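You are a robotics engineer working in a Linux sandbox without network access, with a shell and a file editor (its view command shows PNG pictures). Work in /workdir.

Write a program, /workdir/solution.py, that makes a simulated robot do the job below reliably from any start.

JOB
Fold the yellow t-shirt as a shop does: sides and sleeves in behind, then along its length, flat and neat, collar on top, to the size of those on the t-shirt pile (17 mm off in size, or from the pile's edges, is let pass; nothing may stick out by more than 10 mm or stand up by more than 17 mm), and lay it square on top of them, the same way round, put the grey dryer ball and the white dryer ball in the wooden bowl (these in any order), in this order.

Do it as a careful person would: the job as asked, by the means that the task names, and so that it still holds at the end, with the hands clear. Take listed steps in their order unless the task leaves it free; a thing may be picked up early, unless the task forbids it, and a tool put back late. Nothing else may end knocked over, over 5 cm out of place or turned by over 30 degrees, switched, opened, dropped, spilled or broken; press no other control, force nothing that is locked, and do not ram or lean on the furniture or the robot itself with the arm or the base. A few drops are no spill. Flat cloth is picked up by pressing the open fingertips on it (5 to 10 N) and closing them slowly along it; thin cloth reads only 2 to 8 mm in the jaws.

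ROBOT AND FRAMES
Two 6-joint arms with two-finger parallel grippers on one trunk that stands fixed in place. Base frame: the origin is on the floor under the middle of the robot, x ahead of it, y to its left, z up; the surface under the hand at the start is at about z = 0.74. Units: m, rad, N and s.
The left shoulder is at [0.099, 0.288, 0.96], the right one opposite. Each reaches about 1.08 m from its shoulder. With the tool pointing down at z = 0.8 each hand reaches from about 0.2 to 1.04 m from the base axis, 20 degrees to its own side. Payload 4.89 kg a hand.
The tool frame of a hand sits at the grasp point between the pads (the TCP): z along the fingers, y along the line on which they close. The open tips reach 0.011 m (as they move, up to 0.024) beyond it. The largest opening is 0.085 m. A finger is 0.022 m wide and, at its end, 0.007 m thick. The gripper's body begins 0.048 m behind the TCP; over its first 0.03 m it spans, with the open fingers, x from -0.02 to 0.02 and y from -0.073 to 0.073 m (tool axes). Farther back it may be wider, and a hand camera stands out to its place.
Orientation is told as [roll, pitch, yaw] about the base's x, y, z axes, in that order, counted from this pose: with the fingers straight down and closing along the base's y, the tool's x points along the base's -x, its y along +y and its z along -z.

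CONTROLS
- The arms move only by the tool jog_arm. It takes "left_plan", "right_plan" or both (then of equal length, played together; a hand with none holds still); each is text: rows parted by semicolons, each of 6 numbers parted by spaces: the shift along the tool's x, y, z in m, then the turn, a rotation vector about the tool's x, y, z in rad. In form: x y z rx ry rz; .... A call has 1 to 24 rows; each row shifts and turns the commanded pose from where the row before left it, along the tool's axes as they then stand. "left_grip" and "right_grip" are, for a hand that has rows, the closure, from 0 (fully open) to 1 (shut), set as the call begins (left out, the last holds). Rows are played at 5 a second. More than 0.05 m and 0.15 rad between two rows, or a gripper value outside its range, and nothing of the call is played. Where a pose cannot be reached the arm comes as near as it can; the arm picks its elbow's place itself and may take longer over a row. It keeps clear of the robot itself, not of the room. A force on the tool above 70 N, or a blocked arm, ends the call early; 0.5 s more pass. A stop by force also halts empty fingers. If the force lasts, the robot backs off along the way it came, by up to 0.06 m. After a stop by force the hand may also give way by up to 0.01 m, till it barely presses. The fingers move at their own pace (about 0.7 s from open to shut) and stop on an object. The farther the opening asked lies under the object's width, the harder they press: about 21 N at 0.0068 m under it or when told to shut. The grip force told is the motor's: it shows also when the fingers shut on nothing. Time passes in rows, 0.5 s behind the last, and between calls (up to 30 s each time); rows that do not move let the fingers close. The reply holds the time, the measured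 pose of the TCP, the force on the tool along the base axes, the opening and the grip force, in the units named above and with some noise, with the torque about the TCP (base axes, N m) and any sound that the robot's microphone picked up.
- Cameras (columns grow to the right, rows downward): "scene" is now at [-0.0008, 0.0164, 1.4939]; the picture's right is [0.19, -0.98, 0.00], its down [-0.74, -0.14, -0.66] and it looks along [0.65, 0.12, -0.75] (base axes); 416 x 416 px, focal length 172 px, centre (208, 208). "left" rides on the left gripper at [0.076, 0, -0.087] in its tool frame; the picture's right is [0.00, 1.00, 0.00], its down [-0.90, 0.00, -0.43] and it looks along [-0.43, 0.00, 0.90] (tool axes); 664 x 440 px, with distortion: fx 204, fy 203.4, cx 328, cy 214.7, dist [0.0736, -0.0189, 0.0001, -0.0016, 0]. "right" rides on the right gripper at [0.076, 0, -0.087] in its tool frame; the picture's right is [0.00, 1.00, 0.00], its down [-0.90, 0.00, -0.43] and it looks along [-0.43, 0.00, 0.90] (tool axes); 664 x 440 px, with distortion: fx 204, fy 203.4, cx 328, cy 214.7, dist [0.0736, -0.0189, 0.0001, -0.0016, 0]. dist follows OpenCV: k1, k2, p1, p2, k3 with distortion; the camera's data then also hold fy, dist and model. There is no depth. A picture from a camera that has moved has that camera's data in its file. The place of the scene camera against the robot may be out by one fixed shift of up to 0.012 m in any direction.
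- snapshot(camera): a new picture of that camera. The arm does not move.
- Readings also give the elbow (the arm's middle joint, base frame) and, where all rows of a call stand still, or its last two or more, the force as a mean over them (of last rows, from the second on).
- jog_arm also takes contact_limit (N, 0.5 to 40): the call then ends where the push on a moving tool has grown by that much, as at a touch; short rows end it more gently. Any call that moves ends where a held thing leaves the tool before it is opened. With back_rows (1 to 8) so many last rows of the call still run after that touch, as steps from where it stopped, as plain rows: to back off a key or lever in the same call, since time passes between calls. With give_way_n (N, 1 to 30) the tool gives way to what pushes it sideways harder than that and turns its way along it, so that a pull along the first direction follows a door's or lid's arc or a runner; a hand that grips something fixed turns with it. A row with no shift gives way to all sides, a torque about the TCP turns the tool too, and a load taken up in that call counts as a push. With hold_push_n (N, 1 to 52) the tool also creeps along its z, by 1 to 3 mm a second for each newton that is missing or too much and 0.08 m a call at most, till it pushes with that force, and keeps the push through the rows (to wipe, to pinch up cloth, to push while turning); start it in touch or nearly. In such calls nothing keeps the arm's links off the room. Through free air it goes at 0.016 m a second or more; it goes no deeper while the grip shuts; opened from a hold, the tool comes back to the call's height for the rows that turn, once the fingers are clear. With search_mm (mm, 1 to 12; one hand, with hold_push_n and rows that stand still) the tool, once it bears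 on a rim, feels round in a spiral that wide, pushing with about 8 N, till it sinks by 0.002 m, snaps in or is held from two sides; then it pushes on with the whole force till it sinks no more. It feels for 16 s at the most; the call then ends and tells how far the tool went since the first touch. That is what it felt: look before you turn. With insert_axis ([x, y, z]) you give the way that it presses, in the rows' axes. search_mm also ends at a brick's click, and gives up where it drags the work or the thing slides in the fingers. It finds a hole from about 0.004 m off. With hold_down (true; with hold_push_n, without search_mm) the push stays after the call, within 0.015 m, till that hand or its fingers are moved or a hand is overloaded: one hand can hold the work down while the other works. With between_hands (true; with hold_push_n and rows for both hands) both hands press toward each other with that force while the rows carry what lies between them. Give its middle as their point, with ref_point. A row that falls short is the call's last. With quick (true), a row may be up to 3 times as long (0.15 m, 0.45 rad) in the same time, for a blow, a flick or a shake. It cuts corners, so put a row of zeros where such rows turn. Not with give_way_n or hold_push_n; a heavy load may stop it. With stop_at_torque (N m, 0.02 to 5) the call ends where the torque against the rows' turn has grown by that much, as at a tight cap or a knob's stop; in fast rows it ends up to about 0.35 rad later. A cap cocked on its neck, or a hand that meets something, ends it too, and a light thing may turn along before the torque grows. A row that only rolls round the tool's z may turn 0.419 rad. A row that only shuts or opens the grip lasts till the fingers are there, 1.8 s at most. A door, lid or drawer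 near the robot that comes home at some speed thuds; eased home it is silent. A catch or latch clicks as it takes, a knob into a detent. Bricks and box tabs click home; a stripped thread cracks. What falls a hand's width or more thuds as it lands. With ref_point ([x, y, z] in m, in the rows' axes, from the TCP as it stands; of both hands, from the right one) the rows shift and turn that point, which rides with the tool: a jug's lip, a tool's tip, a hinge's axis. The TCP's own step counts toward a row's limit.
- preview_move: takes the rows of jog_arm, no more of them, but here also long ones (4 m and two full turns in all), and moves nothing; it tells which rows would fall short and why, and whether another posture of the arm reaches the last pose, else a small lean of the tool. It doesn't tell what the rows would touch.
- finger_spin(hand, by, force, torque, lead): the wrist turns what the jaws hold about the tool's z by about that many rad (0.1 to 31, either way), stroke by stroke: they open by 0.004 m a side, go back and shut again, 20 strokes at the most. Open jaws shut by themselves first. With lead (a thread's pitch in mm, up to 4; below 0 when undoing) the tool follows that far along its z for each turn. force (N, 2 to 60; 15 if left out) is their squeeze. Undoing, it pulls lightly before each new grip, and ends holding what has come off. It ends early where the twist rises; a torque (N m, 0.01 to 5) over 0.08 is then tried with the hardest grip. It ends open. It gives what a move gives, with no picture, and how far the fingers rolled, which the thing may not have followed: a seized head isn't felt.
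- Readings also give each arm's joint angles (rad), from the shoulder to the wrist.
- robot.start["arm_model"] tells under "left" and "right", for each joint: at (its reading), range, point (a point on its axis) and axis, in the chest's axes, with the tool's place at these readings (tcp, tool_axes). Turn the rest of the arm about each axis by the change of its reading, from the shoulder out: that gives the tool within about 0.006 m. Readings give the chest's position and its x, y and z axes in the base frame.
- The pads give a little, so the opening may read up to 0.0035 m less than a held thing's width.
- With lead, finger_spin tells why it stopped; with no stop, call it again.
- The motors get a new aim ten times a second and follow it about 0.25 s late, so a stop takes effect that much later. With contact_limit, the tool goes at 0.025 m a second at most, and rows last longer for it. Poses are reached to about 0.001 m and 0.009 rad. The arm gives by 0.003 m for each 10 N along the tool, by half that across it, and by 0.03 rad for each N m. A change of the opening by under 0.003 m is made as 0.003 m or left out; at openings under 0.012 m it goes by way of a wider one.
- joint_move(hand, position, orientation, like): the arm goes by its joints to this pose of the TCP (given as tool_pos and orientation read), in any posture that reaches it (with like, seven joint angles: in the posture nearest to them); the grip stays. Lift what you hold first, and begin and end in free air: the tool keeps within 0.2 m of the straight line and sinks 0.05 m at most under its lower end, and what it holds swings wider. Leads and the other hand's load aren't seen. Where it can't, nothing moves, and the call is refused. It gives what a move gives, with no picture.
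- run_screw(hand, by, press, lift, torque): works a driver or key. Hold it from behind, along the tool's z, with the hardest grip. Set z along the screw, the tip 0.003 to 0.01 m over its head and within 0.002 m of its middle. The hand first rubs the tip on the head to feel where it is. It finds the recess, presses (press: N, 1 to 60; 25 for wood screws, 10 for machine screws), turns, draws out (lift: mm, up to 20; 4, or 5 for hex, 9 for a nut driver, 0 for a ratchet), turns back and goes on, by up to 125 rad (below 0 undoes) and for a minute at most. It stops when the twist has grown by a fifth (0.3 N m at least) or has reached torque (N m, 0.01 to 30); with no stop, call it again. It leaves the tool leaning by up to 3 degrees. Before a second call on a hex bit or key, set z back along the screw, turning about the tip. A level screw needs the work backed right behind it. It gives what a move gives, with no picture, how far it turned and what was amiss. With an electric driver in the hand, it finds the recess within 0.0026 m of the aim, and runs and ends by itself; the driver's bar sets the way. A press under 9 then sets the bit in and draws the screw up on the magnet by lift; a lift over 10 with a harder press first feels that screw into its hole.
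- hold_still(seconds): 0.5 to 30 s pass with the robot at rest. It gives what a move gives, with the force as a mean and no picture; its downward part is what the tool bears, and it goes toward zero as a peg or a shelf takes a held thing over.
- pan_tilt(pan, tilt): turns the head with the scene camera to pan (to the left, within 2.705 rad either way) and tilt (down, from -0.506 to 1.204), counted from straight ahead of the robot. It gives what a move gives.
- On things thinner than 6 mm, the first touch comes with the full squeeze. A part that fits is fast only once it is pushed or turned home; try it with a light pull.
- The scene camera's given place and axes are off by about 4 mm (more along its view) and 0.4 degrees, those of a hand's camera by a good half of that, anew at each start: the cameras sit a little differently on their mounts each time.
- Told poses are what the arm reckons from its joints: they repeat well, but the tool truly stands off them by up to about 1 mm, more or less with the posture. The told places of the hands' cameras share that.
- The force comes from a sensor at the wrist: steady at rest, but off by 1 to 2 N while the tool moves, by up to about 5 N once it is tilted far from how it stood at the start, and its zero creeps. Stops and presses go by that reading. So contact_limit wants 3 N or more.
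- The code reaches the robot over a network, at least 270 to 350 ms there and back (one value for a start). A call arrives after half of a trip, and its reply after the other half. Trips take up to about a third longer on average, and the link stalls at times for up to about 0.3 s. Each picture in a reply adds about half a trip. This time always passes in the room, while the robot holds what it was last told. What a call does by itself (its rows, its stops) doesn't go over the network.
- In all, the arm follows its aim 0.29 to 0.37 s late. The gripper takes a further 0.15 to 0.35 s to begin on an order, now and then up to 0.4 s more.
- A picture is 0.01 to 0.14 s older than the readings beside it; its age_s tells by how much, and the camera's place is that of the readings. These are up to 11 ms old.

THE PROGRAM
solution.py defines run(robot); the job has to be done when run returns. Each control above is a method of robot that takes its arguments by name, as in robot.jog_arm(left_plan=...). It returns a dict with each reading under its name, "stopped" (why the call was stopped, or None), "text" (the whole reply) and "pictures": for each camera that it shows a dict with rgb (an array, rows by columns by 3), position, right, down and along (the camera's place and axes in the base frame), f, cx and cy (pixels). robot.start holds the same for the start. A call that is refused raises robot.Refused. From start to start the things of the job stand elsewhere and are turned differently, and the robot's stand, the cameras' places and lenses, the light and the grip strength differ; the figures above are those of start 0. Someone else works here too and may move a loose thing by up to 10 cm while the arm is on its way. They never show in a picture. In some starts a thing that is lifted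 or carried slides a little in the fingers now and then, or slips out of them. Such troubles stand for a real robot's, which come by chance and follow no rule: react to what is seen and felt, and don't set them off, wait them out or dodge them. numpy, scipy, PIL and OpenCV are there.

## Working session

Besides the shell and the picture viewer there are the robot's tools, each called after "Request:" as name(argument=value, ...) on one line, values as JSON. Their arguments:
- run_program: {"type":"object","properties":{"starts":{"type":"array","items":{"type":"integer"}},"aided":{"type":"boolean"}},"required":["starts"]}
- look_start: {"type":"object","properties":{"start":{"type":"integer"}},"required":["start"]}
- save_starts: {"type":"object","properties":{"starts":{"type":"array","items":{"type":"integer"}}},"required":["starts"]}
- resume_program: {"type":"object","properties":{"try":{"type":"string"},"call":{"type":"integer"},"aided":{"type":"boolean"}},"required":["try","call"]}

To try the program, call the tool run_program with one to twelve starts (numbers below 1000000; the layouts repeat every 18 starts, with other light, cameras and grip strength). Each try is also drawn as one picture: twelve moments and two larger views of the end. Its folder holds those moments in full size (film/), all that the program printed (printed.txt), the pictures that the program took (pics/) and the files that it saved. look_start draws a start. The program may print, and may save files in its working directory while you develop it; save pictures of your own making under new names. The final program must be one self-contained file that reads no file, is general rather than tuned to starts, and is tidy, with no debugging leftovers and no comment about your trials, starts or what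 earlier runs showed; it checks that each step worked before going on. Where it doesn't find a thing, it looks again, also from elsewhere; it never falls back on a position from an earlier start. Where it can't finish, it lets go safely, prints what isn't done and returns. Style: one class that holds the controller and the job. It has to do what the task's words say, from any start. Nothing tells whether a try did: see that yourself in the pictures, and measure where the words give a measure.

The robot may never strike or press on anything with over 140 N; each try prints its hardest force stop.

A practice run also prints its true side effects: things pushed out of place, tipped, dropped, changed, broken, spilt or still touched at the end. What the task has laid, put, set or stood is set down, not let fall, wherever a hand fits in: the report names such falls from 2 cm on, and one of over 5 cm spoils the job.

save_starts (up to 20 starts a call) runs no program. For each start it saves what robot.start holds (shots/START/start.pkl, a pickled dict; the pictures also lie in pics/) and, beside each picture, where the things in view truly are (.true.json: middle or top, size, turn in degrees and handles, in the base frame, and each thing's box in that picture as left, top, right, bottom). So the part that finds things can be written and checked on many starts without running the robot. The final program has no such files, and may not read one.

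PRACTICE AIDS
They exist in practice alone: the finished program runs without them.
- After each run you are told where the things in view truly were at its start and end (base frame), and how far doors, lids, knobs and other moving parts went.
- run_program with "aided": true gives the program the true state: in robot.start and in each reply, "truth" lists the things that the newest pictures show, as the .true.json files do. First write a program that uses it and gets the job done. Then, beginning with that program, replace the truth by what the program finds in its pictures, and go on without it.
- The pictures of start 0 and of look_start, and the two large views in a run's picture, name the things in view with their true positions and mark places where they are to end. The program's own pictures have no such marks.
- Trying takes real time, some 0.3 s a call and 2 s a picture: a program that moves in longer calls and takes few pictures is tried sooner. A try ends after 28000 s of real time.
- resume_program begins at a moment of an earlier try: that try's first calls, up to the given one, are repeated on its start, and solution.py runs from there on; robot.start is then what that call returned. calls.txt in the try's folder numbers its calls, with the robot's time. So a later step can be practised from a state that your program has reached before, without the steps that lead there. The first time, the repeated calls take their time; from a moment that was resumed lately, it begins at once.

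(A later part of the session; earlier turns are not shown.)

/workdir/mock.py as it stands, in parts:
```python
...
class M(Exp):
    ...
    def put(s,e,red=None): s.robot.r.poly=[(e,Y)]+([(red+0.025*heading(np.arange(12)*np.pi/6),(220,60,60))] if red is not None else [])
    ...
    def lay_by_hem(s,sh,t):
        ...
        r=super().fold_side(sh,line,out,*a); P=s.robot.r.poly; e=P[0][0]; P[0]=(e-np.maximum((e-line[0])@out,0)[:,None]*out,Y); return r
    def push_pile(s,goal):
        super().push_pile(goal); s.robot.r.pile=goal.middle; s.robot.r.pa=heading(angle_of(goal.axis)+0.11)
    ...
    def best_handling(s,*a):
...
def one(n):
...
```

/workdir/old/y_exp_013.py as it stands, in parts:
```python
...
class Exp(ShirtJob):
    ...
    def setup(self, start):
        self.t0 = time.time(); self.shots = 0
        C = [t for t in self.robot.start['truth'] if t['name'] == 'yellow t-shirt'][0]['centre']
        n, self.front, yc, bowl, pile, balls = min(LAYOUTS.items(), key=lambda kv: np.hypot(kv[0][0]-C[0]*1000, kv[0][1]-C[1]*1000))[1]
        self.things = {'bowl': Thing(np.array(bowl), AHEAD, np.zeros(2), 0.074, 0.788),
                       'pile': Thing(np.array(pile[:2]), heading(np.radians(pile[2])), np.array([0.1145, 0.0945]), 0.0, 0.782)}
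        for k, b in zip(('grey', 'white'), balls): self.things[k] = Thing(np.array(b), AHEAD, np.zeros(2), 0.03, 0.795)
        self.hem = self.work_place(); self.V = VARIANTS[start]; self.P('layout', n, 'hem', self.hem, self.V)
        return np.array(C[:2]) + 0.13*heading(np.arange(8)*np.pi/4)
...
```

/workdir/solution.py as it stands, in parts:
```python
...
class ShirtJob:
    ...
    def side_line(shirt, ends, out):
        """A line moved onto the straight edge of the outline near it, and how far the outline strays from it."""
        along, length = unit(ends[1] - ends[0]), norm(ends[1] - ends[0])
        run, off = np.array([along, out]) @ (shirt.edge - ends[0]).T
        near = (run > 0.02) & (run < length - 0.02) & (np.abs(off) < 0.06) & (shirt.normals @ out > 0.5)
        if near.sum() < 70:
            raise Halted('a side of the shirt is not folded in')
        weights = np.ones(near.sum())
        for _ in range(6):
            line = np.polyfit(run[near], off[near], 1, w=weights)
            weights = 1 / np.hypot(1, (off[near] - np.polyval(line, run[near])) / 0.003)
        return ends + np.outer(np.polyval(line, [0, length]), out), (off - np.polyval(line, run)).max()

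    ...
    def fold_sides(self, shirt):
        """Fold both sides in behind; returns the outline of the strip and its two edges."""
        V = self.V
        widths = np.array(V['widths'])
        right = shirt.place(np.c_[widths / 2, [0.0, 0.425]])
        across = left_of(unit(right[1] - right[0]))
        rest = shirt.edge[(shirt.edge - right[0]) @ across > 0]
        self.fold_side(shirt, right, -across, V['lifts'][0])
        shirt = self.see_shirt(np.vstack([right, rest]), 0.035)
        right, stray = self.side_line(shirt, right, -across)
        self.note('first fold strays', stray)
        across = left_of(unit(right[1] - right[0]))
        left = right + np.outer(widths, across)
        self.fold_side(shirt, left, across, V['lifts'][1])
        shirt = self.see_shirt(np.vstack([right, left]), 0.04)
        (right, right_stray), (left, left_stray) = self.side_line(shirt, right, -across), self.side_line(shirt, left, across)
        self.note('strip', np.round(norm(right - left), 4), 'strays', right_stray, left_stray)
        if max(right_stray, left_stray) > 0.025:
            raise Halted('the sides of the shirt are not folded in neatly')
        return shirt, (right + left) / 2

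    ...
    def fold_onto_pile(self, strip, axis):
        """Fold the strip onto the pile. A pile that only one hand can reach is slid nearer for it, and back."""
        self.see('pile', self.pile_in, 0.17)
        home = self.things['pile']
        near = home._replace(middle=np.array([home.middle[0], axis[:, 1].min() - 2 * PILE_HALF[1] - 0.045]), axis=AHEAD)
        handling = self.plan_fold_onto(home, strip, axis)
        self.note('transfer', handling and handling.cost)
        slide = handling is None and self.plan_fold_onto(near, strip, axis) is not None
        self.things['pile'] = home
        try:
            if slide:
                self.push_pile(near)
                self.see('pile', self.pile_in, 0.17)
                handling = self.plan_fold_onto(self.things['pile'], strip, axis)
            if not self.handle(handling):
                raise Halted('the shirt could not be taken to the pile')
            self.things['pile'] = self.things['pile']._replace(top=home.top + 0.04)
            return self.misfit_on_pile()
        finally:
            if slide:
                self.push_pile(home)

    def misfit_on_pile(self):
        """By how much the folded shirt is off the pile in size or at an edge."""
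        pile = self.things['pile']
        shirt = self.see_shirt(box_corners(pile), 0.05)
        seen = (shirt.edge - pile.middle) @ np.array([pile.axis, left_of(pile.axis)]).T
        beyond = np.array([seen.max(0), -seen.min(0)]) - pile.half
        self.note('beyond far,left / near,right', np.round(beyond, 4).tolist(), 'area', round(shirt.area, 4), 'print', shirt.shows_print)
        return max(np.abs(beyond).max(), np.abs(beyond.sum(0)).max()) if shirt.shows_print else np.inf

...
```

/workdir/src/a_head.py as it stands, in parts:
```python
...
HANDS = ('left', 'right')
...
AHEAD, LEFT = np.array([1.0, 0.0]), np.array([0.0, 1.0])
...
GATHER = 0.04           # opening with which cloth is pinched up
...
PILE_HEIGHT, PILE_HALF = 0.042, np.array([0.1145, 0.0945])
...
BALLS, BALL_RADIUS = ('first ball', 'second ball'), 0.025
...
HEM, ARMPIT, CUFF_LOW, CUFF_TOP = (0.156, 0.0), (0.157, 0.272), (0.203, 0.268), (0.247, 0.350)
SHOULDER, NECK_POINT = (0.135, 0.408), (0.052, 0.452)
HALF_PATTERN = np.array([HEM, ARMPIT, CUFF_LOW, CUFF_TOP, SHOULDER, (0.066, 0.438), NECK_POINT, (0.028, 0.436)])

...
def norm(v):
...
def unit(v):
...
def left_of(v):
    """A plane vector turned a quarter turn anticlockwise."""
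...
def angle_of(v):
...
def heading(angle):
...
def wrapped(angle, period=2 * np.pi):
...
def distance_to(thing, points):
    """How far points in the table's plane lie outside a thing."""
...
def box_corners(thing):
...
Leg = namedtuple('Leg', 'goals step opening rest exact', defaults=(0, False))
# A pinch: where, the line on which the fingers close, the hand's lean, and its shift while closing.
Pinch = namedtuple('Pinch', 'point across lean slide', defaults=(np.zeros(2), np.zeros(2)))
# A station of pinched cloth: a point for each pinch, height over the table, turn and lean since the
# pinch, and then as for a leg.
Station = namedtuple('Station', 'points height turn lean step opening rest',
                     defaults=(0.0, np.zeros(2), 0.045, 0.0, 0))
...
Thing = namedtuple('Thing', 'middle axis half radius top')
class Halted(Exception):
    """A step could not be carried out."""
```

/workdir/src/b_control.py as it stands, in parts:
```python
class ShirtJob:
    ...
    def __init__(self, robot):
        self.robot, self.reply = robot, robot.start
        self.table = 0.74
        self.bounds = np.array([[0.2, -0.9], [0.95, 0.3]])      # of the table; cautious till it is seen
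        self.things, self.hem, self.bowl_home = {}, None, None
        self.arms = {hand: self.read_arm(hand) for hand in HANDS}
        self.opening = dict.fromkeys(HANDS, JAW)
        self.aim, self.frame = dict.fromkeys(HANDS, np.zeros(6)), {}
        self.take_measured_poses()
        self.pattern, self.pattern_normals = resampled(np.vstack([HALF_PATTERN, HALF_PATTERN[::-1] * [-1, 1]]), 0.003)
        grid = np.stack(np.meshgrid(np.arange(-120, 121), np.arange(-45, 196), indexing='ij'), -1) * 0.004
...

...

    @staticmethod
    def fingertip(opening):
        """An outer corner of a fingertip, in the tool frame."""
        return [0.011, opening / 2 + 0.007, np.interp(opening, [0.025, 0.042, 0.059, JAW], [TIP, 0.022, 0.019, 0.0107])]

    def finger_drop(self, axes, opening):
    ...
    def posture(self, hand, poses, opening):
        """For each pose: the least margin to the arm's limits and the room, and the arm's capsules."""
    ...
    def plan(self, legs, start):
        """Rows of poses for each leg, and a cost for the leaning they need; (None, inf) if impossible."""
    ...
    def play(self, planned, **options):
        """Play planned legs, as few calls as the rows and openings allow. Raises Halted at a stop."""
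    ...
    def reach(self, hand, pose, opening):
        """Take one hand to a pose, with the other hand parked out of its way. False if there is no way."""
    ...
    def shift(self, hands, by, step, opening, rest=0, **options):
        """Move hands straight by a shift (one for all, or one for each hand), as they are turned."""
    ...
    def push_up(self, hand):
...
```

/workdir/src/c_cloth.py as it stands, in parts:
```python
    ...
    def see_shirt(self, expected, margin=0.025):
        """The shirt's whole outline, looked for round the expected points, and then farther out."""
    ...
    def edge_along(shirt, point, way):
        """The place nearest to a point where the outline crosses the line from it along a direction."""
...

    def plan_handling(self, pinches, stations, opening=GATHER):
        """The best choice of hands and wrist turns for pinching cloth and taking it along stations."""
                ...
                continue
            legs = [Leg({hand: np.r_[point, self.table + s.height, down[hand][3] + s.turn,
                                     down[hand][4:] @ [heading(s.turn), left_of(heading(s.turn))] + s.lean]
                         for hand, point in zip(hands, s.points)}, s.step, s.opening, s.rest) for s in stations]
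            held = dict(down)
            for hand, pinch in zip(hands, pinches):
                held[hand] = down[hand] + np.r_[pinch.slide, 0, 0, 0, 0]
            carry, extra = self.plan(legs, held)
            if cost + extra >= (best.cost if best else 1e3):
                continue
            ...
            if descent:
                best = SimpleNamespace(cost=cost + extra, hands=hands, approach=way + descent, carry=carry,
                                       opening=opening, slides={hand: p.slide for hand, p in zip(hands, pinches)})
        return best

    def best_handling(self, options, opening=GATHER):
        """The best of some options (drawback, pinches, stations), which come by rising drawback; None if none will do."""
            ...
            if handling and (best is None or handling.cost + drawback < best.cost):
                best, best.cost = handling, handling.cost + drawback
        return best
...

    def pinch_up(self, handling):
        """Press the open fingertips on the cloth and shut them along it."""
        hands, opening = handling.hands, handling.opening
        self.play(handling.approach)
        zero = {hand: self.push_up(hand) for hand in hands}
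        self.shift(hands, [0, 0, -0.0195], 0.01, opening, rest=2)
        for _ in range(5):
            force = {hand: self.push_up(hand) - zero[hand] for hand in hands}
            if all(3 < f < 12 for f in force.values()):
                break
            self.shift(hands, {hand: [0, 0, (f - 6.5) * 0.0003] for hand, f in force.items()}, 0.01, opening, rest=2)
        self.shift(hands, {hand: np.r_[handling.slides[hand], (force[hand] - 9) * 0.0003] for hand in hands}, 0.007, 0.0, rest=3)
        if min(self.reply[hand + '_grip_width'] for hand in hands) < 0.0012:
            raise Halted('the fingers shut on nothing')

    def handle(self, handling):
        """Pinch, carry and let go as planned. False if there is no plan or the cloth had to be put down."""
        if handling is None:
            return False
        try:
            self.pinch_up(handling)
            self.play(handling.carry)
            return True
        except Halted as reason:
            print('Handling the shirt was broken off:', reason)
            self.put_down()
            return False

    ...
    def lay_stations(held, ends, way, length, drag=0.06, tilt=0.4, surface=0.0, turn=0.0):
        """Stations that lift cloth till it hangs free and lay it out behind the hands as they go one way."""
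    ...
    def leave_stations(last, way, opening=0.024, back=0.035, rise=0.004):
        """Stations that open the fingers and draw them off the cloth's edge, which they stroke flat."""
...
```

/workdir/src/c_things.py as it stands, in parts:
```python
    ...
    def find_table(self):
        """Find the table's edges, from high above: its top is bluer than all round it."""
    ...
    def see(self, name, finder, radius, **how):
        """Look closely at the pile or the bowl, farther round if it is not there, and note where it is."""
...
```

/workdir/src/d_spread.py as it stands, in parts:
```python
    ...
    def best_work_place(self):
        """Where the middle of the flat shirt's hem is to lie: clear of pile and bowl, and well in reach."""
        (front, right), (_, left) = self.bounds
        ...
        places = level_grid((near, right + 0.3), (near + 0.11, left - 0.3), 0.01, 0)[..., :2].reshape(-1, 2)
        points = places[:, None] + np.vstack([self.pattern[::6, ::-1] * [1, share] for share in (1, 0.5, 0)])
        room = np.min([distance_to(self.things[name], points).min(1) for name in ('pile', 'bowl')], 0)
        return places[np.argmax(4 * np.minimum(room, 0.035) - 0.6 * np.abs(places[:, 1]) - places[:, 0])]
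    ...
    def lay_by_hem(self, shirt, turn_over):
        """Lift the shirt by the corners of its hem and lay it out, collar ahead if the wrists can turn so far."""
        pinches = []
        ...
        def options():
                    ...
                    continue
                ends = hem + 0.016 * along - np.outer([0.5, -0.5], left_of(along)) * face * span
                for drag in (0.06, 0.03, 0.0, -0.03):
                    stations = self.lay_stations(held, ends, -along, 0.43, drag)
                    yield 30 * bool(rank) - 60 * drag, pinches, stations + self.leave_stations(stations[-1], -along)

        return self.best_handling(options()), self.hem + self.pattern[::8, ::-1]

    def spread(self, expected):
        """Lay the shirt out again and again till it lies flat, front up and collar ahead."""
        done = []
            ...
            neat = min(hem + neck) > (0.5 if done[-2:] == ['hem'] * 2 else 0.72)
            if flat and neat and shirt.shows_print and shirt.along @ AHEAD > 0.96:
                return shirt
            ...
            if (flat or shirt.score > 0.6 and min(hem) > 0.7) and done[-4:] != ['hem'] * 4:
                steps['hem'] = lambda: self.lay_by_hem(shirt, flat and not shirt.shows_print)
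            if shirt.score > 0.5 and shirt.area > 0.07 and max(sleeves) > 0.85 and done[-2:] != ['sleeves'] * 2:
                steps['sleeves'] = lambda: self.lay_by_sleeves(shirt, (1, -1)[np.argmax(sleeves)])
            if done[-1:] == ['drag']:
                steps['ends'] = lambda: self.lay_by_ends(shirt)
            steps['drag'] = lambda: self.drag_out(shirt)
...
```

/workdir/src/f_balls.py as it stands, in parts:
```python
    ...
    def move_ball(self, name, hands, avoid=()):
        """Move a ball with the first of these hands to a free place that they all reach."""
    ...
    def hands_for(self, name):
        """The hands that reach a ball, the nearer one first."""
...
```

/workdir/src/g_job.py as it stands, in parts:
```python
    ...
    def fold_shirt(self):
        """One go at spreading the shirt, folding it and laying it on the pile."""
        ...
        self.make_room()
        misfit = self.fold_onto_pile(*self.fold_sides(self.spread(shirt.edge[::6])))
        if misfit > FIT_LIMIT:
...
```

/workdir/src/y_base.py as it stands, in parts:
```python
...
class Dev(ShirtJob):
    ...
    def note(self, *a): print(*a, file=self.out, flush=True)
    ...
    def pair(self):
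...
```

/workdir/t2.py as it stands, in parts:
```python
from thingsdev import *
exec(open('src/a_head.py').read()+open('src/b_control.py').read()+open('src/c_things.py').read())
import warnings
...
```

View /workdir/v/a.png

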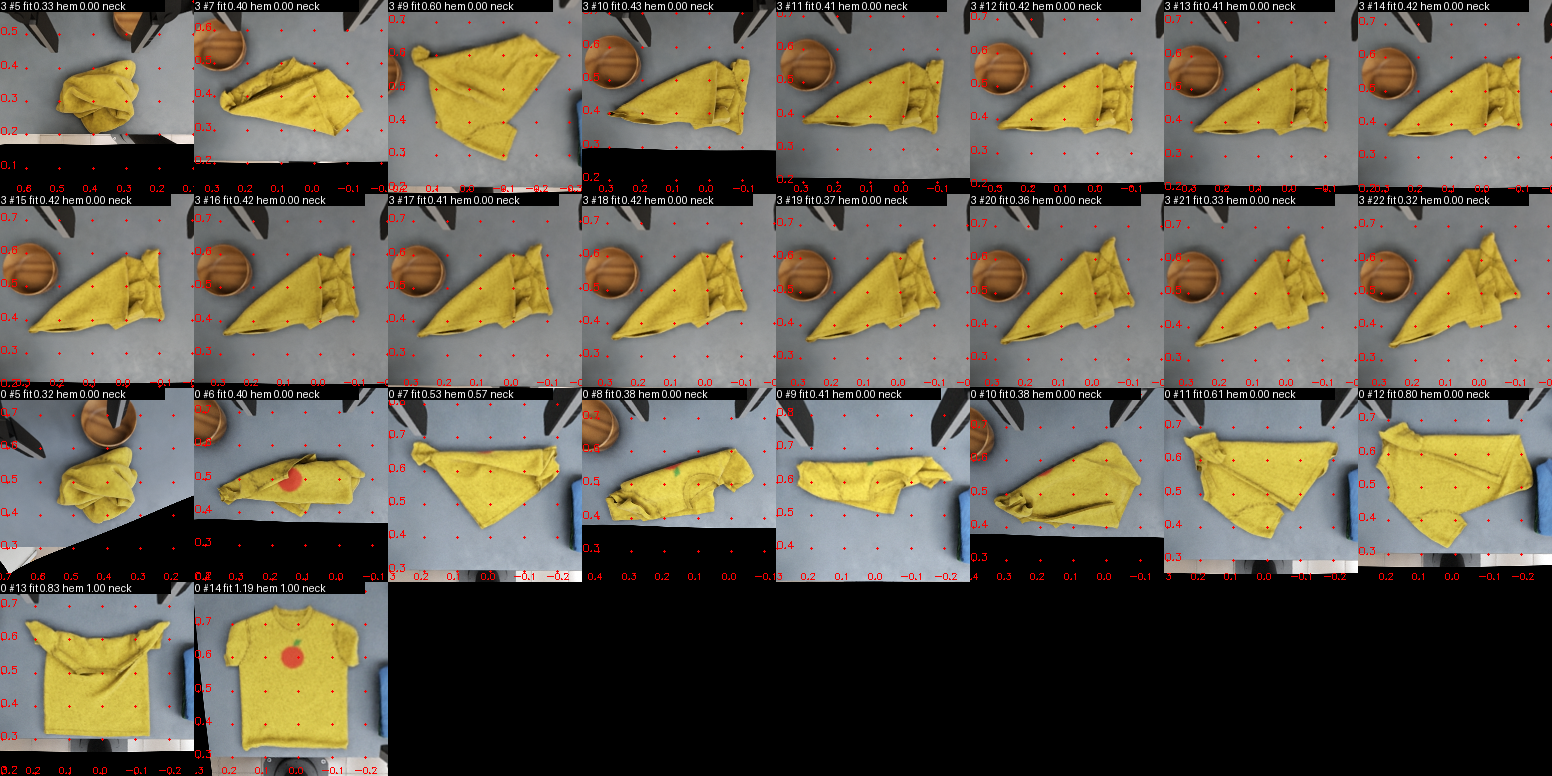

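```bash
cd /workdir; mkdir -p old/v020; cp src/* old/v020/; cp mock.py old/v020/; grep -i -h "hardest\|force" runs/020_start3/printed.txt | sort | uniq -c | head -5
python3 - <<'E'
import re
def sub(f,a,b,n=1):
    t=open(f).read(); assert t.count(a)>=1,(f,a); open(f,'w').write(t.replace(a,b) if n==0 else t.replace(a,b,n))
# per-pinch heights
sub('src/c_cloth.py',"""            legs = [Leg({hand: np.r_[point, self.table + s.height, down[hand][3] + s.turn,
                                     down[hand][4:] @ [heading(s.turn), left_of(heading(s.turn))] + s.lean]
                         for hand, point in zip(hands, s.points)}, s.step, s.opening, s.rest) for s in stations]
            held = dict(down)
            for hand, pinch in zip(hands, pinches):
                held[hand] = down[hand] + np.r_[pinch.slide, 0, 0, 0, 0]
            carry, extra = self.plan(legs, held)
""","""            legs = [Leg({hand: np.r_[point, self.table + height, down[hand][3] + s.turn,
                                     down[hand][4:] @ [heading(s.turn), left_of(heading(s.turn))] + s.lean]
                         for hand, point, height in zip(hands, s.points, np.broadcast_to(s.height, len(hands)))},
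                        s.step, s.opening, s.rest) for s in stations]
            carry, extra = self.plan(legs, down)
""")
sub('src/c_cloth.py',"""                best = SimpleNamespace(cost=cost + extra, hands=hands, approach=way + descent, carry=carry,
                                       opening=opening, slides={hand: p.slide for hand, p in zip(hands, pinches)})""",
"""                best = SimpleNamespace(cost=cost + extra, hands=hands, approach=way + descent, carry=carry, opening=opening)""")
t=open('src/c_cloth.py').read()
a=t.index('    def pinch_up'); b=t.index('    def handle(')
t=t[:a]+'''    def pinch_up(self, handling):
        """Press the open fingertips on the cloth and shut them along it."""
        hands, opening = handling.hands, handling.opening
        self.play(handling.approach)
        zero = {hand: self.push_up(hand) for hand in hands}
        floor = {hand: self.aim[hand][2] - 0.0212 for hand in hands}

        def toward(push):
            """The shifts that bring the hands to this push, short of pressing on what the cloth lies on."""
            return {hand: [0, 0, max((self.push_up(hand) - zero[hand] - push) * 0.0003, floor[hand] - self.aim[hand][2])]
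                    for hand in hands}

        self.shift(hands, [0, 0, handling.thickness - 0.0215], 0.01, opening, rest=2)
        for _ in range(6):
            if all(-0.0011 < by[2] < 0.0016 for by in toward(6.5).values()):
                break
            self.shift(hands, toward(6.5), 0.01, opening, rest=2)
        self.shift(hands, toward(9), 0.007, 0.0, rest=3)
        if min(self.reply[hand + '_grip_width'] for hand in hands) < 0.0012:
            raise Halted('the fingers shut on nothing')

'''+t[b:]
t=t.replace("def plan_handling(self, pinches, stations, opening=GATHER):","def plan_handling(self, pinches, stations, opening):")
t=t.replace("def best_handling(self, options, opening=GATHER):","def best_handling(self, options, opening=GATHER, thickness=0.002):")
t=t.replace("best, best.cost = handling, handling.cost + drawback","best, best.cost, best.thickness = handling, handling.cost + drawback, thickness")
t=t.replace("""    @staticmethod
    def tip_pinch(shirt, index, depth=0.02):
        \"\"\"A pinch just inside a tip of the outline, closing across it.\"\"\"
        tip = shirt.edge[index]
""","""    def tip_pinch(self, shirt, index):
        \"\"\"A pinch just inside a tip of the outline, closing across it; deeper in after pinches that failed.\"\"\"
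        tip, depth = shirt.edge[index], 0.02 + 0.012 * (self.failures % 3)
""")
t=t.replace("""            self.play(handling.carry)
            return True
        except Halted as reason:
""","""            self.play(handling.carry)
            self.failures = 0
            return True
        except Halted as reason:
            self.failures += 1
""")
open('src/c_cloth.py','w').write(t)
sub('src/b_control.py',"self.things, self.hem, self.bowl_home = {}, None, None","self.things, self.work_place, self.bowl_home, self.failures = {}, None, None, 0")
sub('src/a_head.py',"""# A pinch: where, the line on which the fingers close, the hand's lean, and its shift while closing.
Pinch = namedtuple('Pinch', 'point across lean slide', defaults=(np.zeros(2), np.zeros(2)))
# A station of pinched cloth: a point for each pinch, height over the table, turn and lean since the
# pinch, and then as for a leg.""","""# A pinch: where, the line on which the fingers close, and the hand's lean.
Pinch = namedtuple('Pinch', 'point across lean', defaults=(np.zeros(2),))
# A station of pinched cloth: a point for each pinch, height over the table (for all or for each),
# turn and lean since the pinch, and then as for a leg.""")
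sub('src/a_head.py',"SHOULDER, NECK_POINT = (0.135, 0.408), (0.052, 0.452)","SHOULDER, NECK_POINT = (0.135, 0.408), (0.052, 0.452)\nLENGTH = NECK_POINT[1]")
f='src/d_spread.py'
sub(f,"self.hem","self.work_place",0)
sub(f,'''"""Where the middle of the flat shirt's hem is to lie: clear of pile and bowl, and well in reach."""''','''"""Where the near end of the flat shirt is to lie: clear of pile and bowl, and well in reach."""''')
sub(f,"""        points = places[:, None] + np.vstack([self.pattern[::6, ::-1] * [1, share] for share in (1, 0.5, 0)])
""","""        outline = [LENGTH, 0] - self.pattern[::6, ::-1]
        points = places[:, None] + np.vstack([outline, outline * [1, 0.5], outline * [1, 0], [[0.31, 0.24], [0.31, -0.24]]])
""")
sub(f,"""        work_place = Thing(self.work_place + 0.24 * AHEAD, AHEAD, np.array([0.26, 0.23]), 0.05, self.table)
        for name in BALLS:
            if distance_to(work_place, self.things[name].middle) < BALL_RADIUS:
                self.move_ball(name, self.hands_for(name)[:1], [work_place])""","""        zone = Thing(self.work_place + 0.24 * AHEAD, AHEAD, np.array([0.26, 0.23]), 0.05, self.table)
        for name in BALLS:
            if distance_to(zone, self.things[name].middle) < BALL_RADIUS:
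                self.move_ball(name, self.hands_for(name)[:1], [zone])""")
sub(f,"lay it out, collar ahead if the wrists can turn so far.","lay it out, collar near if the wrists can turn so far.")
sub(f,"ways = [(AHEAD, self.work_place)] + [","ways = [(-AHEAD, self.work_place + LENGTH * AHEAD)] + [")
sub(f,"""                    stations = self.lay_stations(held, ends, -along, 0.43, drag)
                    yield 30 * bool(rank) - 60 * drag, pinches, stations + self.leave_stations(stations[-1], -along)

        return self.best_handling(options()), self.work_place + self.pattern[::8, ::-1]""","""                    stations = self.lay_stations(held, ends, -along, 0.43, drag)
                    yield 30 * bool(rank) - 60 * drag, pinches, stations + self.leave_stations(stations[-1], -along)

        return self.best_handling(options()), self.work_place + [LENGTH, 0] - self.pattern[::8, ::-1]""")
sub(f,"ends = hem + 0.016 * along","ends = hem + 0.03 * along")
sub(f,"till it lies flat, front up and collar ahead.","till it lies flat, front down and collar near.")
sub(f,"if flat and neat and shirt.shows_print and shirt.along @ AHEAD > 0.96:","if flat and neat and not shirt.shows_print and shirt.along @ AHEAD < -0.96:")
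sub(f,"self.lay_by_hem(shirt, flat and not shirt.shows_print)","self.lay_by_hem(shirt, shirt.shows_print or not flat and shirt.along @ AHEAD > 0)")
sub(f,"if shirt.score > 0.5 and shirt.area > 0.07 and max(sleeves) > 0.85 and","if shirt.score > 0.5 and shirt.area > 0.07 and max(sleeves) > 0.7 and")
sub(f,"""            if done[-1:] == ['drag']:
""","""            if done[-1:] == ['drag'] and self.failures < 3:
""")
E
cat > src/e_fold.py <<'E'

    # ---- Folding ----

    @staticmethod
    def side_line(shirt, ends, out):
        """A line moved onto the straight edge of the outline near it, and how far the outline strays from it."""
        along, length = unit(ends[1] - ends[0]), norm(ends[1] - ends[0])
        run, off = np.array([along, out]) @ (shirt.edge - ends[0]).T
        near = (run > 0.02) & (run < length - 0.02) & (np.abs(off) < 0.06) & (shirt.normals @ out > 0.5)
        if near.sum() * 0.003 < length / 2:
            raise Halted('a side of the shirt is not folded in')
        weights = np.ones(near.sum())
        for _ in range(6):
            line = np.polyfit(run[near], off[near], 1, w=weights)
            weights = 1 / np.hypot(1, (off[near] - np.polyval(line, run[near])) / 0.003)
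        return ends + np.outer(np.polyval(line, [0, length]), out), (off - np.polyval(line, run)).max()

    def box_of(self, shirt, axis):
        """The box that a folded shirt lies in, given its axis roughly; its widths at both ends; and how far it strays."""
        axes = np.array([axis, left_of(axis)])
        low, high = np.percentile(shirt.edge @ axes.T, [1, 99], axis=0)
        line = np.array([[low[0], (low[1] + high[1]) / 2], [high[0], (low[1] + high[1]) / 2]]) @ axes
        (left, left_stray), (right, right_stray) = (self.side_line(shirt, line + PILE_HALF[1] * out, out) for out in (axes[1], -axes[1]))
        line, widths = (left + right) / 2, norm(left - right)
        box = Thing(line.mean(0), unit(line[1] - line[0]), np.array([high[0] - low[0], widths.mean()]) / 2, 0.0, self.table)
        return box, widths, max(left_stray, right_stray)

    def fold_over(self, pinches, way, spans, landing, gather, thickness, tilt, bulge, back):
        """Pinch an edge at two places, take them over in an arc, each by its span, and stroke the edge flat."""
        held = np.array([pinch.point for pinch in pinches])

        def options():
            for rank, lean in enumerate((tilt, 0.2, -0.2)):
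                stations = []
                for share in (0.1, 0.3, 0.5, 0.7, 0.9, 1.0):
                    rise = (1 - bulge) * (1 - abs(2 * share - 1)) + bulge * 2 * np.sqrt(share * (1 - share))
                    stations.append(Station(held + np.outer(share * spans, way), landing + rise * spans / 2,
                                            lean=share * lean * way, step=0.035))
                yield 2 * rank, pinches, stations + self.leave_stations(stations[-1], way, 0.024, back)

        handling = self.best_handling(options(), gather, thickness)
        self.note('fold', np.round(spans, 3), handling and handling.cost)
        if not self.handle(handling):
            raise Halted('the shirt could not be folded')

    def fold_side(self, shirt, line, out):
        """Fold a side in over a line from hem to collar, by the corner of its hem and by its sleeve."""
        V = self.V
        along = unit(line[1] - line[0])
        hem = self.edge_along(shirt, line[0] + 0.04 * out, -along) + 0.02 * along
        edge = np.array([self.edge_along(shirt, point, out) for point in (hem, line[0] + V['sleeve'] * along + 0.1 * out)])
        held = edge - (V['gather'] / 2 - 0.004) * out
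        spans = 2 * (held - line[0]) @ out - V['gather'] + V['over']
        self.fold_over([Pinch(point, out) for point in held], -out, spans, np.array([0.007, 0.012]), V['gather'], 0.002, V['tilt'], V['bulge'], 0.035)

    def fold_sides(self, shirt):
        """Fold both sides in; returns the outline of the strip and its box, whose axis points to the collar."""
        V = self.V
        first = shirt.place([[V['width'] / 2, 0.0], [V['width'] / 2, 0.425]])
        across = left_of(unit(first[1] - first[0]))
        rest = shirt.edge[(shirt.edge - first[0]) @ across > 0]
        self.fold_side(shirt, first, -across)
        shirt = self.see_shirt(np.vstack([first, rest]), 0.04)
        seen, stray = self.side_line(shirt, first, -across)
        self.note('first fold strays', stray, 'moved', (seen - first) @ -across)
        first, along = seen, unit(seen[1] - seen[0])
        second = first + V['width'] * left_of(along)
        self.fold_side(shirt, second, left_of(along))
        shirt = self.see_shirt(np.vstack([first, second]), 0.045)
        box, widths, stray = self.box_of(shirt, along)
        self.note('strip', np.round(widths, 4), 'length', 2 * box.half[0], 'stray', stray)
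        if stray > 0.04:
            raise Halted('the sides of the shirt are not folded in neatly')
        return shirt, box

    def end_pinches(self, shirt, box, end, gather, inset, lean=0.3):
        """Pinches that straddle an end of a folded shirt at its corners; end is +1 or -1 along the box's axis."""
        way, pinches = end * box.axis, []
        for out in np.outer([1, -1], left_of(box.axis)):
            side = self.edge_along(shirt, box.middle + (box.half[0] - 0.06) * way + box.half[1] * out, out)
            pinches.append(Pinch(self.edge_along(shirt, side - inset * out, way) - (gather / 2 - 0.003) * way, way, lean * out))
        return pinches

    def fold_across(self, strip, box):
        """Fold the strip in half; returns the outline of the packet and its box, whose axis points to the open end."""
        V = self.V
        end, gather = V['end'], V['gather2']
        pinches = self.end_pinches(strip, box, end, gather, 0.02)
        spans = np.array([2 * (pinch.point - box.middle) @ box.axis * end - gather + V['over2'] for pinch in pinches])
        way = -end * box.axis
        self.fold_over(pinches, way, spans, 0.013, gather, 0.004, V['tilt2'], V['bulge2'], 0.04)
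        half = box._replace(middle=box.middle + way * box.half[0] / 2, half=box.half * [0.5, 1])
        packet = self.see_shirt(box_corners(half), 0.045)
        box, widths, stray = self.box_of(packet, way)
        self.note('packet', np.round(widths, 4), 'length', 2 * box.half[0], 'stray', stray, 'print', packet.shows_print)
        return packet, box

    def plan_transfer(self, pile, packet, box):
        """Plan to lift the packet by the corners of its open end and to lay it on the pile."""
        V = self.V
        gather = V['gather3']
        pinches = self.end_pinches(packet, box, 1, gather, 0.02)
        held = np.array([pinch.point for pinch in pinches])
        own = (held - box.middle) @ np.array([box.axis, left_of(box.axis)]).T - [gather / 2, 0]
        own[:, 1] *= np.sign(box.axis @ pile.axis)
        ends = pile.middle + own @ [pile.axis, left_of(pile.axis)]

        def options():
            for rank, tilt in enumerate((V['tilt3'], 0.15, -0.15, -0.4)):
                stations = self.lay_stations(held, ends, pile.axis, 0.2, V['drag'], tilt, PILE_HEIGHT)
                stations[:2] = Station(held - 0.02 * box.axis, 0.05), Station(held - 0.12 * box.axis, 0.2)
                stations[2] = stations[2]._replace(points=(stations[1].points + stations[3].points) / 2)
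                stations[5] = stations[5]._replace(height=PILE_HEIGHT + V['land'])
                stations = [station._replace(step=step) for station, step in zip(stations, (0.03, 0.04, 0.04, 0.04, 0.03, 0.02))]
                stations += self.leave_stations(stations[-1], pile.axis, 0.03, 0.045, 0.004)
                for extra, leans in enumerate(((1, 1), (0.3, 2), (2, 0.3), (-0.5, 2.8))):
                    yield rank + 0.2 * extra, [p._replace(lean=lean * p.lean) for p, lean in zip(pinches, leans)], stations

        self.things['pile'] = pile
        return self.best_handling(options(), gather, 0.008)

    def lay_on_pile(self, packet, box):
        """Lay the packet on the pile. A pile that only one hand can reach is slid nearer for it, and back."""
        self.see('pile', self.pile_in, 0.17)
        home = self.things['pile']
        near = home._replace(middle=np.array([home.middle[0], box.middle[1] - 2 * PILE_HALF[1] - 0.045]), axis=AHEAD)
        handling = self.plan_transfer(home, packet, box)
        self.note('transfer', handling and handling.cost)
        slide = handling is None and self.plan_transfer(near, packet, box) is not None
        self.things['pile'] = home
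        try:
            if slide:
                self.push_pile(near)
                self.see('pile', self.pile_in, 0.17)
                handling = self.plan_transfer(self.things['pile'], packet, box)
            if not self.handle(handling):
                raise Halted('the shirt could not be taken to the pile')
            self.things['pile'] = self.things['pile']._replace(top=home.top + 0.04)
            return self.misfit_on_pile()
        finally:
            if slide:
                self.push_pile(home)

    def misfit_on_pile(self):
        """By how much the folded shirt is off the pile in size or at an edge."""
        pile = self.things['pile']
        shirt = self.see_shirt(box_corners(pile), 0.05)
        seen = (shirt.edge - pile.middle) @ np.array([pile.axis, left_of(pile.axis)]).T
        beyond = np.array([seen.max(0), -seen.min(0)]) - pile.half
        self.note('beyond far,left / near,right', np.round(beyond, 4).tolist(), 'area', round(shirt.area, 4), 'print', shirt.shows_print)
        return max(np.abs(beyond).max(), np.abs(beyond.sum(0)).max()) if shirt.shows_print else np.inf
E
sed -i 's/misfit = self.fold_onto_pile(\*self.fold_sides(self.spread(shirt.edge\[::6\])))/misfit = self.lay_on_pile(*self.fold_across(*self.fold_sides(self.spread(shirt.edge[::6]))))/' src/g_job.py
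cat > src/y_exp.py <<'E'

class Exp(Dev):
    cap = 270
    def fold_side(self, *a): self.pair(); return super().fold_side(*a)
    def fold_across(self, *a): self.pair(); return super().fold_across(*a)
    def lay_on_pile(self, *a): self.pair(); return super().lay_on_pile(*a)
    def misfit_on_pile(self):
        r = super().misfit_on_pile(); self.pair(); return r
    def job(self, start):
        self.V = VARIANTS.get(start, VARIANTS[STARTS[start % 12]]); self.note(self.V)
        self.find_table()
        try: self.fold_shirt()
        except Halted as e: self.note('HALT', e)
STARTS = [1, 2, 4, 6, 8, 9, 10, 11, 12, 14, 15, 16]
VARIANTS = {s: dict(width=0.185, over=0.0, gather=(0.03, 0.04)[i % 2], tilt=(0.35, 0.75)[i // 2 % 2], bulge=(0.9, 0.4)[i // 4 % 2], sleeve=(0.325, 0.355)[i // 6],
                    end=(1, 1, -1)[i % 3], gather2=(0.04, 0.05)[i // 3 % 2], over2=0.0, tilt2=(0.35, 0.65)[i // 6], bulge2=(0.2, 0.75)[(i + i // 6) % 2],
                    gather3=(0.05, 0.062)[i // 2 % 2], tilt3=0.45, drag=0.025, land=(0.012, 0.018)[i // 4 % 2]) for i, s in enumerate(STARTS)}
E
python3 - <<'E'
t=open('/workdir/mock.py').read()
t=t.replace('s.hem','s.work_place').replace("'hem'","'work_place'")
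t=t.replace("s.put((e-[0.735,0.06])*[-1,1]+s.work_place,s.work_place+[0.28,0])","s.put(e-[0.735,0.06]+s.work_place+[0.452,0])")
a=t.index("    def push_pile(s,goal)")
t=t[:a]+'''    def fold_over(s,pinches,way,spans,*a):
        super().fold_over(pinches,way,spans,*a)
        if spans.min()>0.25:
            e=s.robot.r.poly[0][0]; mid=((e@way).max()+(e@way).min())/2; e=e+np.maximum(mid-e@way,0)[:,None]*way; s.put(e,e.mean(0))
'''+t[a:]
open('/workdir/mock.py','w').write(t)
E
./build.sh y_exp; export OMP_NUM_THREADS=1 OPENBLAS_NUM_THREADS=1; nproc; time python3 mock.py "range(18)"
```

```text
     10 Handling the shirt was broken off: stopped in row 1 (left hand): the force on the tool passed its limit at 70 N (the readings are from after the stop); the commanded pose is now the measured one
      1 Handling the shirt was broken off: stopped in row 3 (left hand): the force on the tool passed its limit at 70 N (the readings are from after the stop); the commanded pose is now the measured one
      1 Handling the shirt was broken off: stopped in row 4 (left hand): the force on the tool passed its limit at 70 N (the readings are from after the stop); the commanded pose is now the measured one
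1
0 [0.33 0.05] t 185 cpu 4 pics 21 l0.01/0.1s lr0.03/0.1s rl0.03/0.7s rl-3.55/0.3s lr0.14/0.1s lr0.02/0.2s rl0.02/0.1s lr0.02/0.1s balls [0.709 0.747] 
1 [0.28 0.  ] t 204 cpu 5 pics 22 l0.01/0.1s lr0.03/0.1s rl0.03/0.7s rl-3.57/0.3s rl0.06/0.2s lr0.06/0.1s rl0.02/0.1s lr0.88/0.3s balls [0.816 0.82 ] 
2 [0.47 0.  ] t 187 cpu 4 pics 21 l0.13/0.1s lr0.03/0.1s rl0.03/0.3s rl-1.61/0.3s lr0.42/0.1s rl0.43/0.2s rl0.44/0.2s lr0.59/0.2s balls [0.806 0.852] 
3 [ 0.32 -0.03] t 188 cpu 4 pics 21 l0.01/0.1s lr0.02/0.2s rl0.02/0.4s rl-3.50/0.3s rl0.03/0.2s lr0.17/0.1s rl0.02/0.1s lr0.79/0.3s balls [0.783 0.687] 
4 [0.43 0.  ] t 170 cpu 4 pics 20 l0.06/0.1s lr0.03/0.1s rl0.03/0.3s rl-2.57/0.2s lr0.65/0.1s rl0.74/0.2s rl0.02/0.1s rl0.99/0.2s balls [0.773 0.931] 
5 [0.51 0.  ] t 272 cpu 7 pics 24 l0.16/0.1s lr0.12/0.2s FAIL/0.1s r0.29/0.1s lr0.12/0.2s FAIL/0.1s r0.29/0.1s lr0.12/0.2s FAIL/0.1s r0.29/0.1s lr0.10/0.2s FAIL/0.1s r0.29/0.1s lr0.11/0.2s FAIL/0.1s r0.29/0.1s lr0.12/0.2s balls [0.877 0.88 ] Traceback (most recent call last):
  File "/workdir/mock.py", line 87, in one
    try: c.job(n)
         ~~~~~^^^
  File "<string>", line 1367, in job
  File "<string>", line 1273, in fold_shirt
  File "<string>", line 957, in spread
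  File "<string>", line 627, in see_shirt
  File "<string>", line 465, in look
  File "<string>", line 417, in reach
  File "<string>", line 410, in travel
  File "<string>", line 385, in play
  File "<string>", line 1335, in jog
TimeUp

6 [ 0.28 -0.02] t 121 cpu 4 pics 14 l0.01/0.1s lr0.03/0.2s rl0.18/0.7s rl-3.57/0.3s rl0.04/0.2s FAIL/0.0s balls [0.7   0.657] 
7 [ 0.28 -0.16] t 206 cpu 7 pics 23 l0.23/0.2s lr0.03/0.1s rl0.02/0.4s rl-3.55/0.2s rl0.02/0.3s rl0.31/0.2s rl0.21/0.1s FAIL/2.0s lr0.48/0.3s lr0.54/0.3s balls [0.937 0.936] 
8 [0.33 0.  ] t 186 cpu 4 pics 21 l0.01/0.1s lr0.02/0.2s rl0.02/0.7s rl-3.57/0.3s rl0.06/0.2s lr0.06/0.1s rl0.02/0.1s lr0.02/0.1s balls [0.704 0.728] 
9 [ 0.48 -0.03] t 185 cpu 5 pics 20 l0.15/0.1s lr0.05/0.2s rl0.05/0.3s rl-1.63/0.3s lr0.41/0.1s rl0.54/0.1s rl0.02/0.1s rl1.94/0.9s balls [0.835 0.743] 
10 [0.43 0.  ] t 170 cpu 4 pics 20 l0.07/0.1s lr0.03/0.1s rl0.03/0.3s rl-2.57/0.3s lr0.61/0.1s rl0.72/0.2s rl1.07/0.2s lr1.07/0.2s balls [0.694 0.756] 
11 [0.43 0.  ] t 186 cpu 4 pics 21 l0.06/0.1s lr0.03/0.1s rl0.03/0.3s rl-2.57/0.3s lr0.60/0.1s rl0.71/0.2s rl1.09/0.2s lr0.37/0.2s balls [0.778 0.858] 
12 [0.32 0.  ] t 184 cpu 5 pics 21 l0.01/0.1s lr0.03/0.2s rl0.02/0.8s rl-3.57/0.3s lr0.06/0.1s lr0.06/0.1s rl0.02/0.1s rl0.06/0.2s balls [0.787 0.813] 
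13 [ 0.48 -0.14] t 208 cpu 6 pics 23 r0.49/0.2s lr0.12/0.2s rl0.11/0.6s rl-1.43/0.3s rl0.18/0.1s rl1.35/0.1s rl0.90/0.2s FAIL/1.3s lr0.83/0.2s lr0.68/0.1s balls [0.919 1.02 ] 
14 [0.47 0.  ] t 184 cpu 5 pics 21 l0.13/0.2s lr0.03/0.1s rl0.03/0.3s rl-1.62/0.3s lr0.35/0.1s rl0.34/0.2s rl2.00/0.2s lr1.82/0.9s balls [0.856 0.942] 
15 [0.32 0.03] t 169 cpu 4 pics 20 l0.01/0.1s lr0.03/0.1s rl0.03/0.7s rl-3.57/0.3s lr0.09/0.1s lr0.12/0.3s rl0.02/0.1s lr0.02/0.1s balls [0.631 0.764] 
16 [0.38 0.04] t 185 cpu 4 pics 21 l0.01/0.1s lr0.03/0.1s rl0.03/0.1s rl-3.36/0.3s lr0.11/0.1s lr0.27/0.3s rl0.02/0.1s rl0.02/0.1s balls [0.673 0.671] 
17 [0.57 0.04] t 103 cpu 3 pics 12 l0.33/0.1s lr0.90/0.2s rl0.90/0.3s rl2.53/0.8s lr1.04/0.1s FAIL/0.0s balls [0.768 0.868] 
real	0m44.459s
user	1m21.933s
sys	0m2.918s
```

```bash
cd /workdir; tail -8 v/mock6.txt | cut -c1-250; tail -8 v/mock17.txt | cut -c1-250; cat > dbg4.py <<'E'
import sys
src=open('mock.py').read().split("if __name__")[0]; exec(src)
class M(M):
    def fold_over(s,pinches,way,spans,*a):
        print('pinches',[p.point.round(3) for p in pinches],spans.round(3))
        for h in HANDS:
            for p in pinches:
                out=[]
                for flip in (0,np.pi):
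                    outward=angle_of(p.point-s.arms[h].base[:2]); yaw=outward+wrapped(angle_of(p.across)-np.pi/2+flip-outward)
                    poses=np.array([np.r_[p.point,s.table,yaw,l*left_of(p.across)*np.sign(left_of(p.across)[0])] for l in np.arange(-7,8,2)*0.1])
                    print(h,p.point.round(2),round(yaw,2),s.posture(h,poses,0.04)[0].round(3))
        super().fold_over(pinches,way,spans,*a)
print(one(int(sys.argv[1])))
E
export OMP_NUM_THREADS=1 OPENBLAS_NUM_THREADS=1; python3 dbg4.py 6 | tail -10; python3 dbg4.py 17 | tail -10
```

```text
[4] t 118.1 n7 o0.085  |l [0.526, 0.461, 0.99, 0.0, 0.0, 0.0] F0 w0.085 |r [0.526, -0.039, 1.072, 1.571, 0.06, 0.104] F0 w0.085
  PIC#12 right
first fold strays 0.001976961767630971 moved [ 7.81066456e-04 -2.79969920e-06]
[4] t 120.0 n2 o0.085  |r [0.436, -0.039, 1.077, 1.571, 0.06, 0.104] F0 w0.085
PAIR
  PIC#13 right
fold [0.052 0.227] None
HALT the shirt could not be folded
[3] t 100.2 n6 o0.085  |l [0.6, 0.406, 0.99, 0.0, 0.0, 0.0] F0 w0.085 |r [0.799, -0.094, 1.114, -1.571, -0.0, -0.12] F0 w0.085
  PIC#10 right
first fold strays 0.001239191643762595 moved [-0.00040392  0.00026081]
[3] t 102.1 n2 o0.085  |r [0.709, -0.094, 1.114, -1.571, -0.0, -0.12] F0 w0.085
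PAIR
  PIC#11 right
fold [0.051 0.23 ] None
HALT the shirt could not be folded
pinches [array([ 0.707, -0.16 ]), array([ 0.401, -0.243])] [0.052 0.227]
left [ 0.71 -0.16] -3.15 [ 0.012  0.012  0.012  0.012  0.012 -0.021 -0.066 -0.112]
left [ 0.71 -0.16] -0.01 [ 0.008  0.012  0.012  0.012  0.012 -0.021 -0.066 -0.112]
left [ 0.4  -0.24] -3.15 [0. 0. 0. 0. 0. 0. 0. 0.]
left [ 0.4  -0.24] -0.01 [0. 0. 0. 0. 0. 0. 0. 0.]
right [ 0.71 -0.16] 3.13 [-0.009 -0.007 -0.007 -0.008 -0.01  -0.012 -0.014 -0.017]
right [ 0.71 -0.16] -0.01 [0.008 0.012 0.012 0.012 0.012 0.012 0.012 0.   ]
right [ 0.4  -0.24] 3.13 [-0.036 -0.011 -0.013 -0.015 -0.017 -0.019 -0.021 -0.022]
right [ 0.4  -0.24] -0.01 [-0.036 -0.004  0.     0.     0.     0.     0.     0.   ]
6 [ 0.28 -0.02] t 121 cpu 4 pics 14 l0.01/0.1s lr0.03/0.2s rl0.18/0.7s rl-3.57/0.3s rl0.04/0.2s FAIL/0.0s balls [0.7   0.657] 
pinches [array([ 0.998, -0.1  ]), array([ 0.689, -0.185])] [0.051 0.23 ]
left [ 1.  -0.1] -3.16 [-0.034 -0.059 -0.094 -0.137 -0.185 -0.236 -0.287 -0.337]
left [ 1.  -0.1] -0.01 [-0.034 -0.059 -0.094 -0.137 -0.185 -0.236 -0.287 -0.337]
left [ 0.69 -0.18] -3.16 [ 0.001  0.01   0.012  0.012  0.012 -0.023 -0.068 -0.112]
left [ 0.69 -0.18] -0.01 [ 0.001  0.01   0.012  0.012  0.012 -0.023 -0.068 -0.112]
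right [ 1.  -0.1] 3.13 [-0.01  -0.008 -0.008 -0.053 -0.104 -0.158 -0.213 -0.265]
right [ 1.  -0.1] -0.01 [ 0.008  0.012 -0.007 -0.053 -0.104 -0.158 -0.213 -0.265]
right [ 0.69 -0.18] 3.13 [-0.011 -0.011 -0.011 -0.011 -0.013 -0.015 -0.017 -0.019]
right [ 0.69 -0.18] -0.01 [0.001 0.01  0.012 0.012 0.012 0.012 0.01  0.001]
17 [0.57 0.04] t 103 cpu 3 pics 12 l0.33/0.1s lr0.90/0.2s rl0.90/0.3s rl2.53/0.8s lr1.04/0.1s FAIL/0.0s balls [0.768 0.868] 
```

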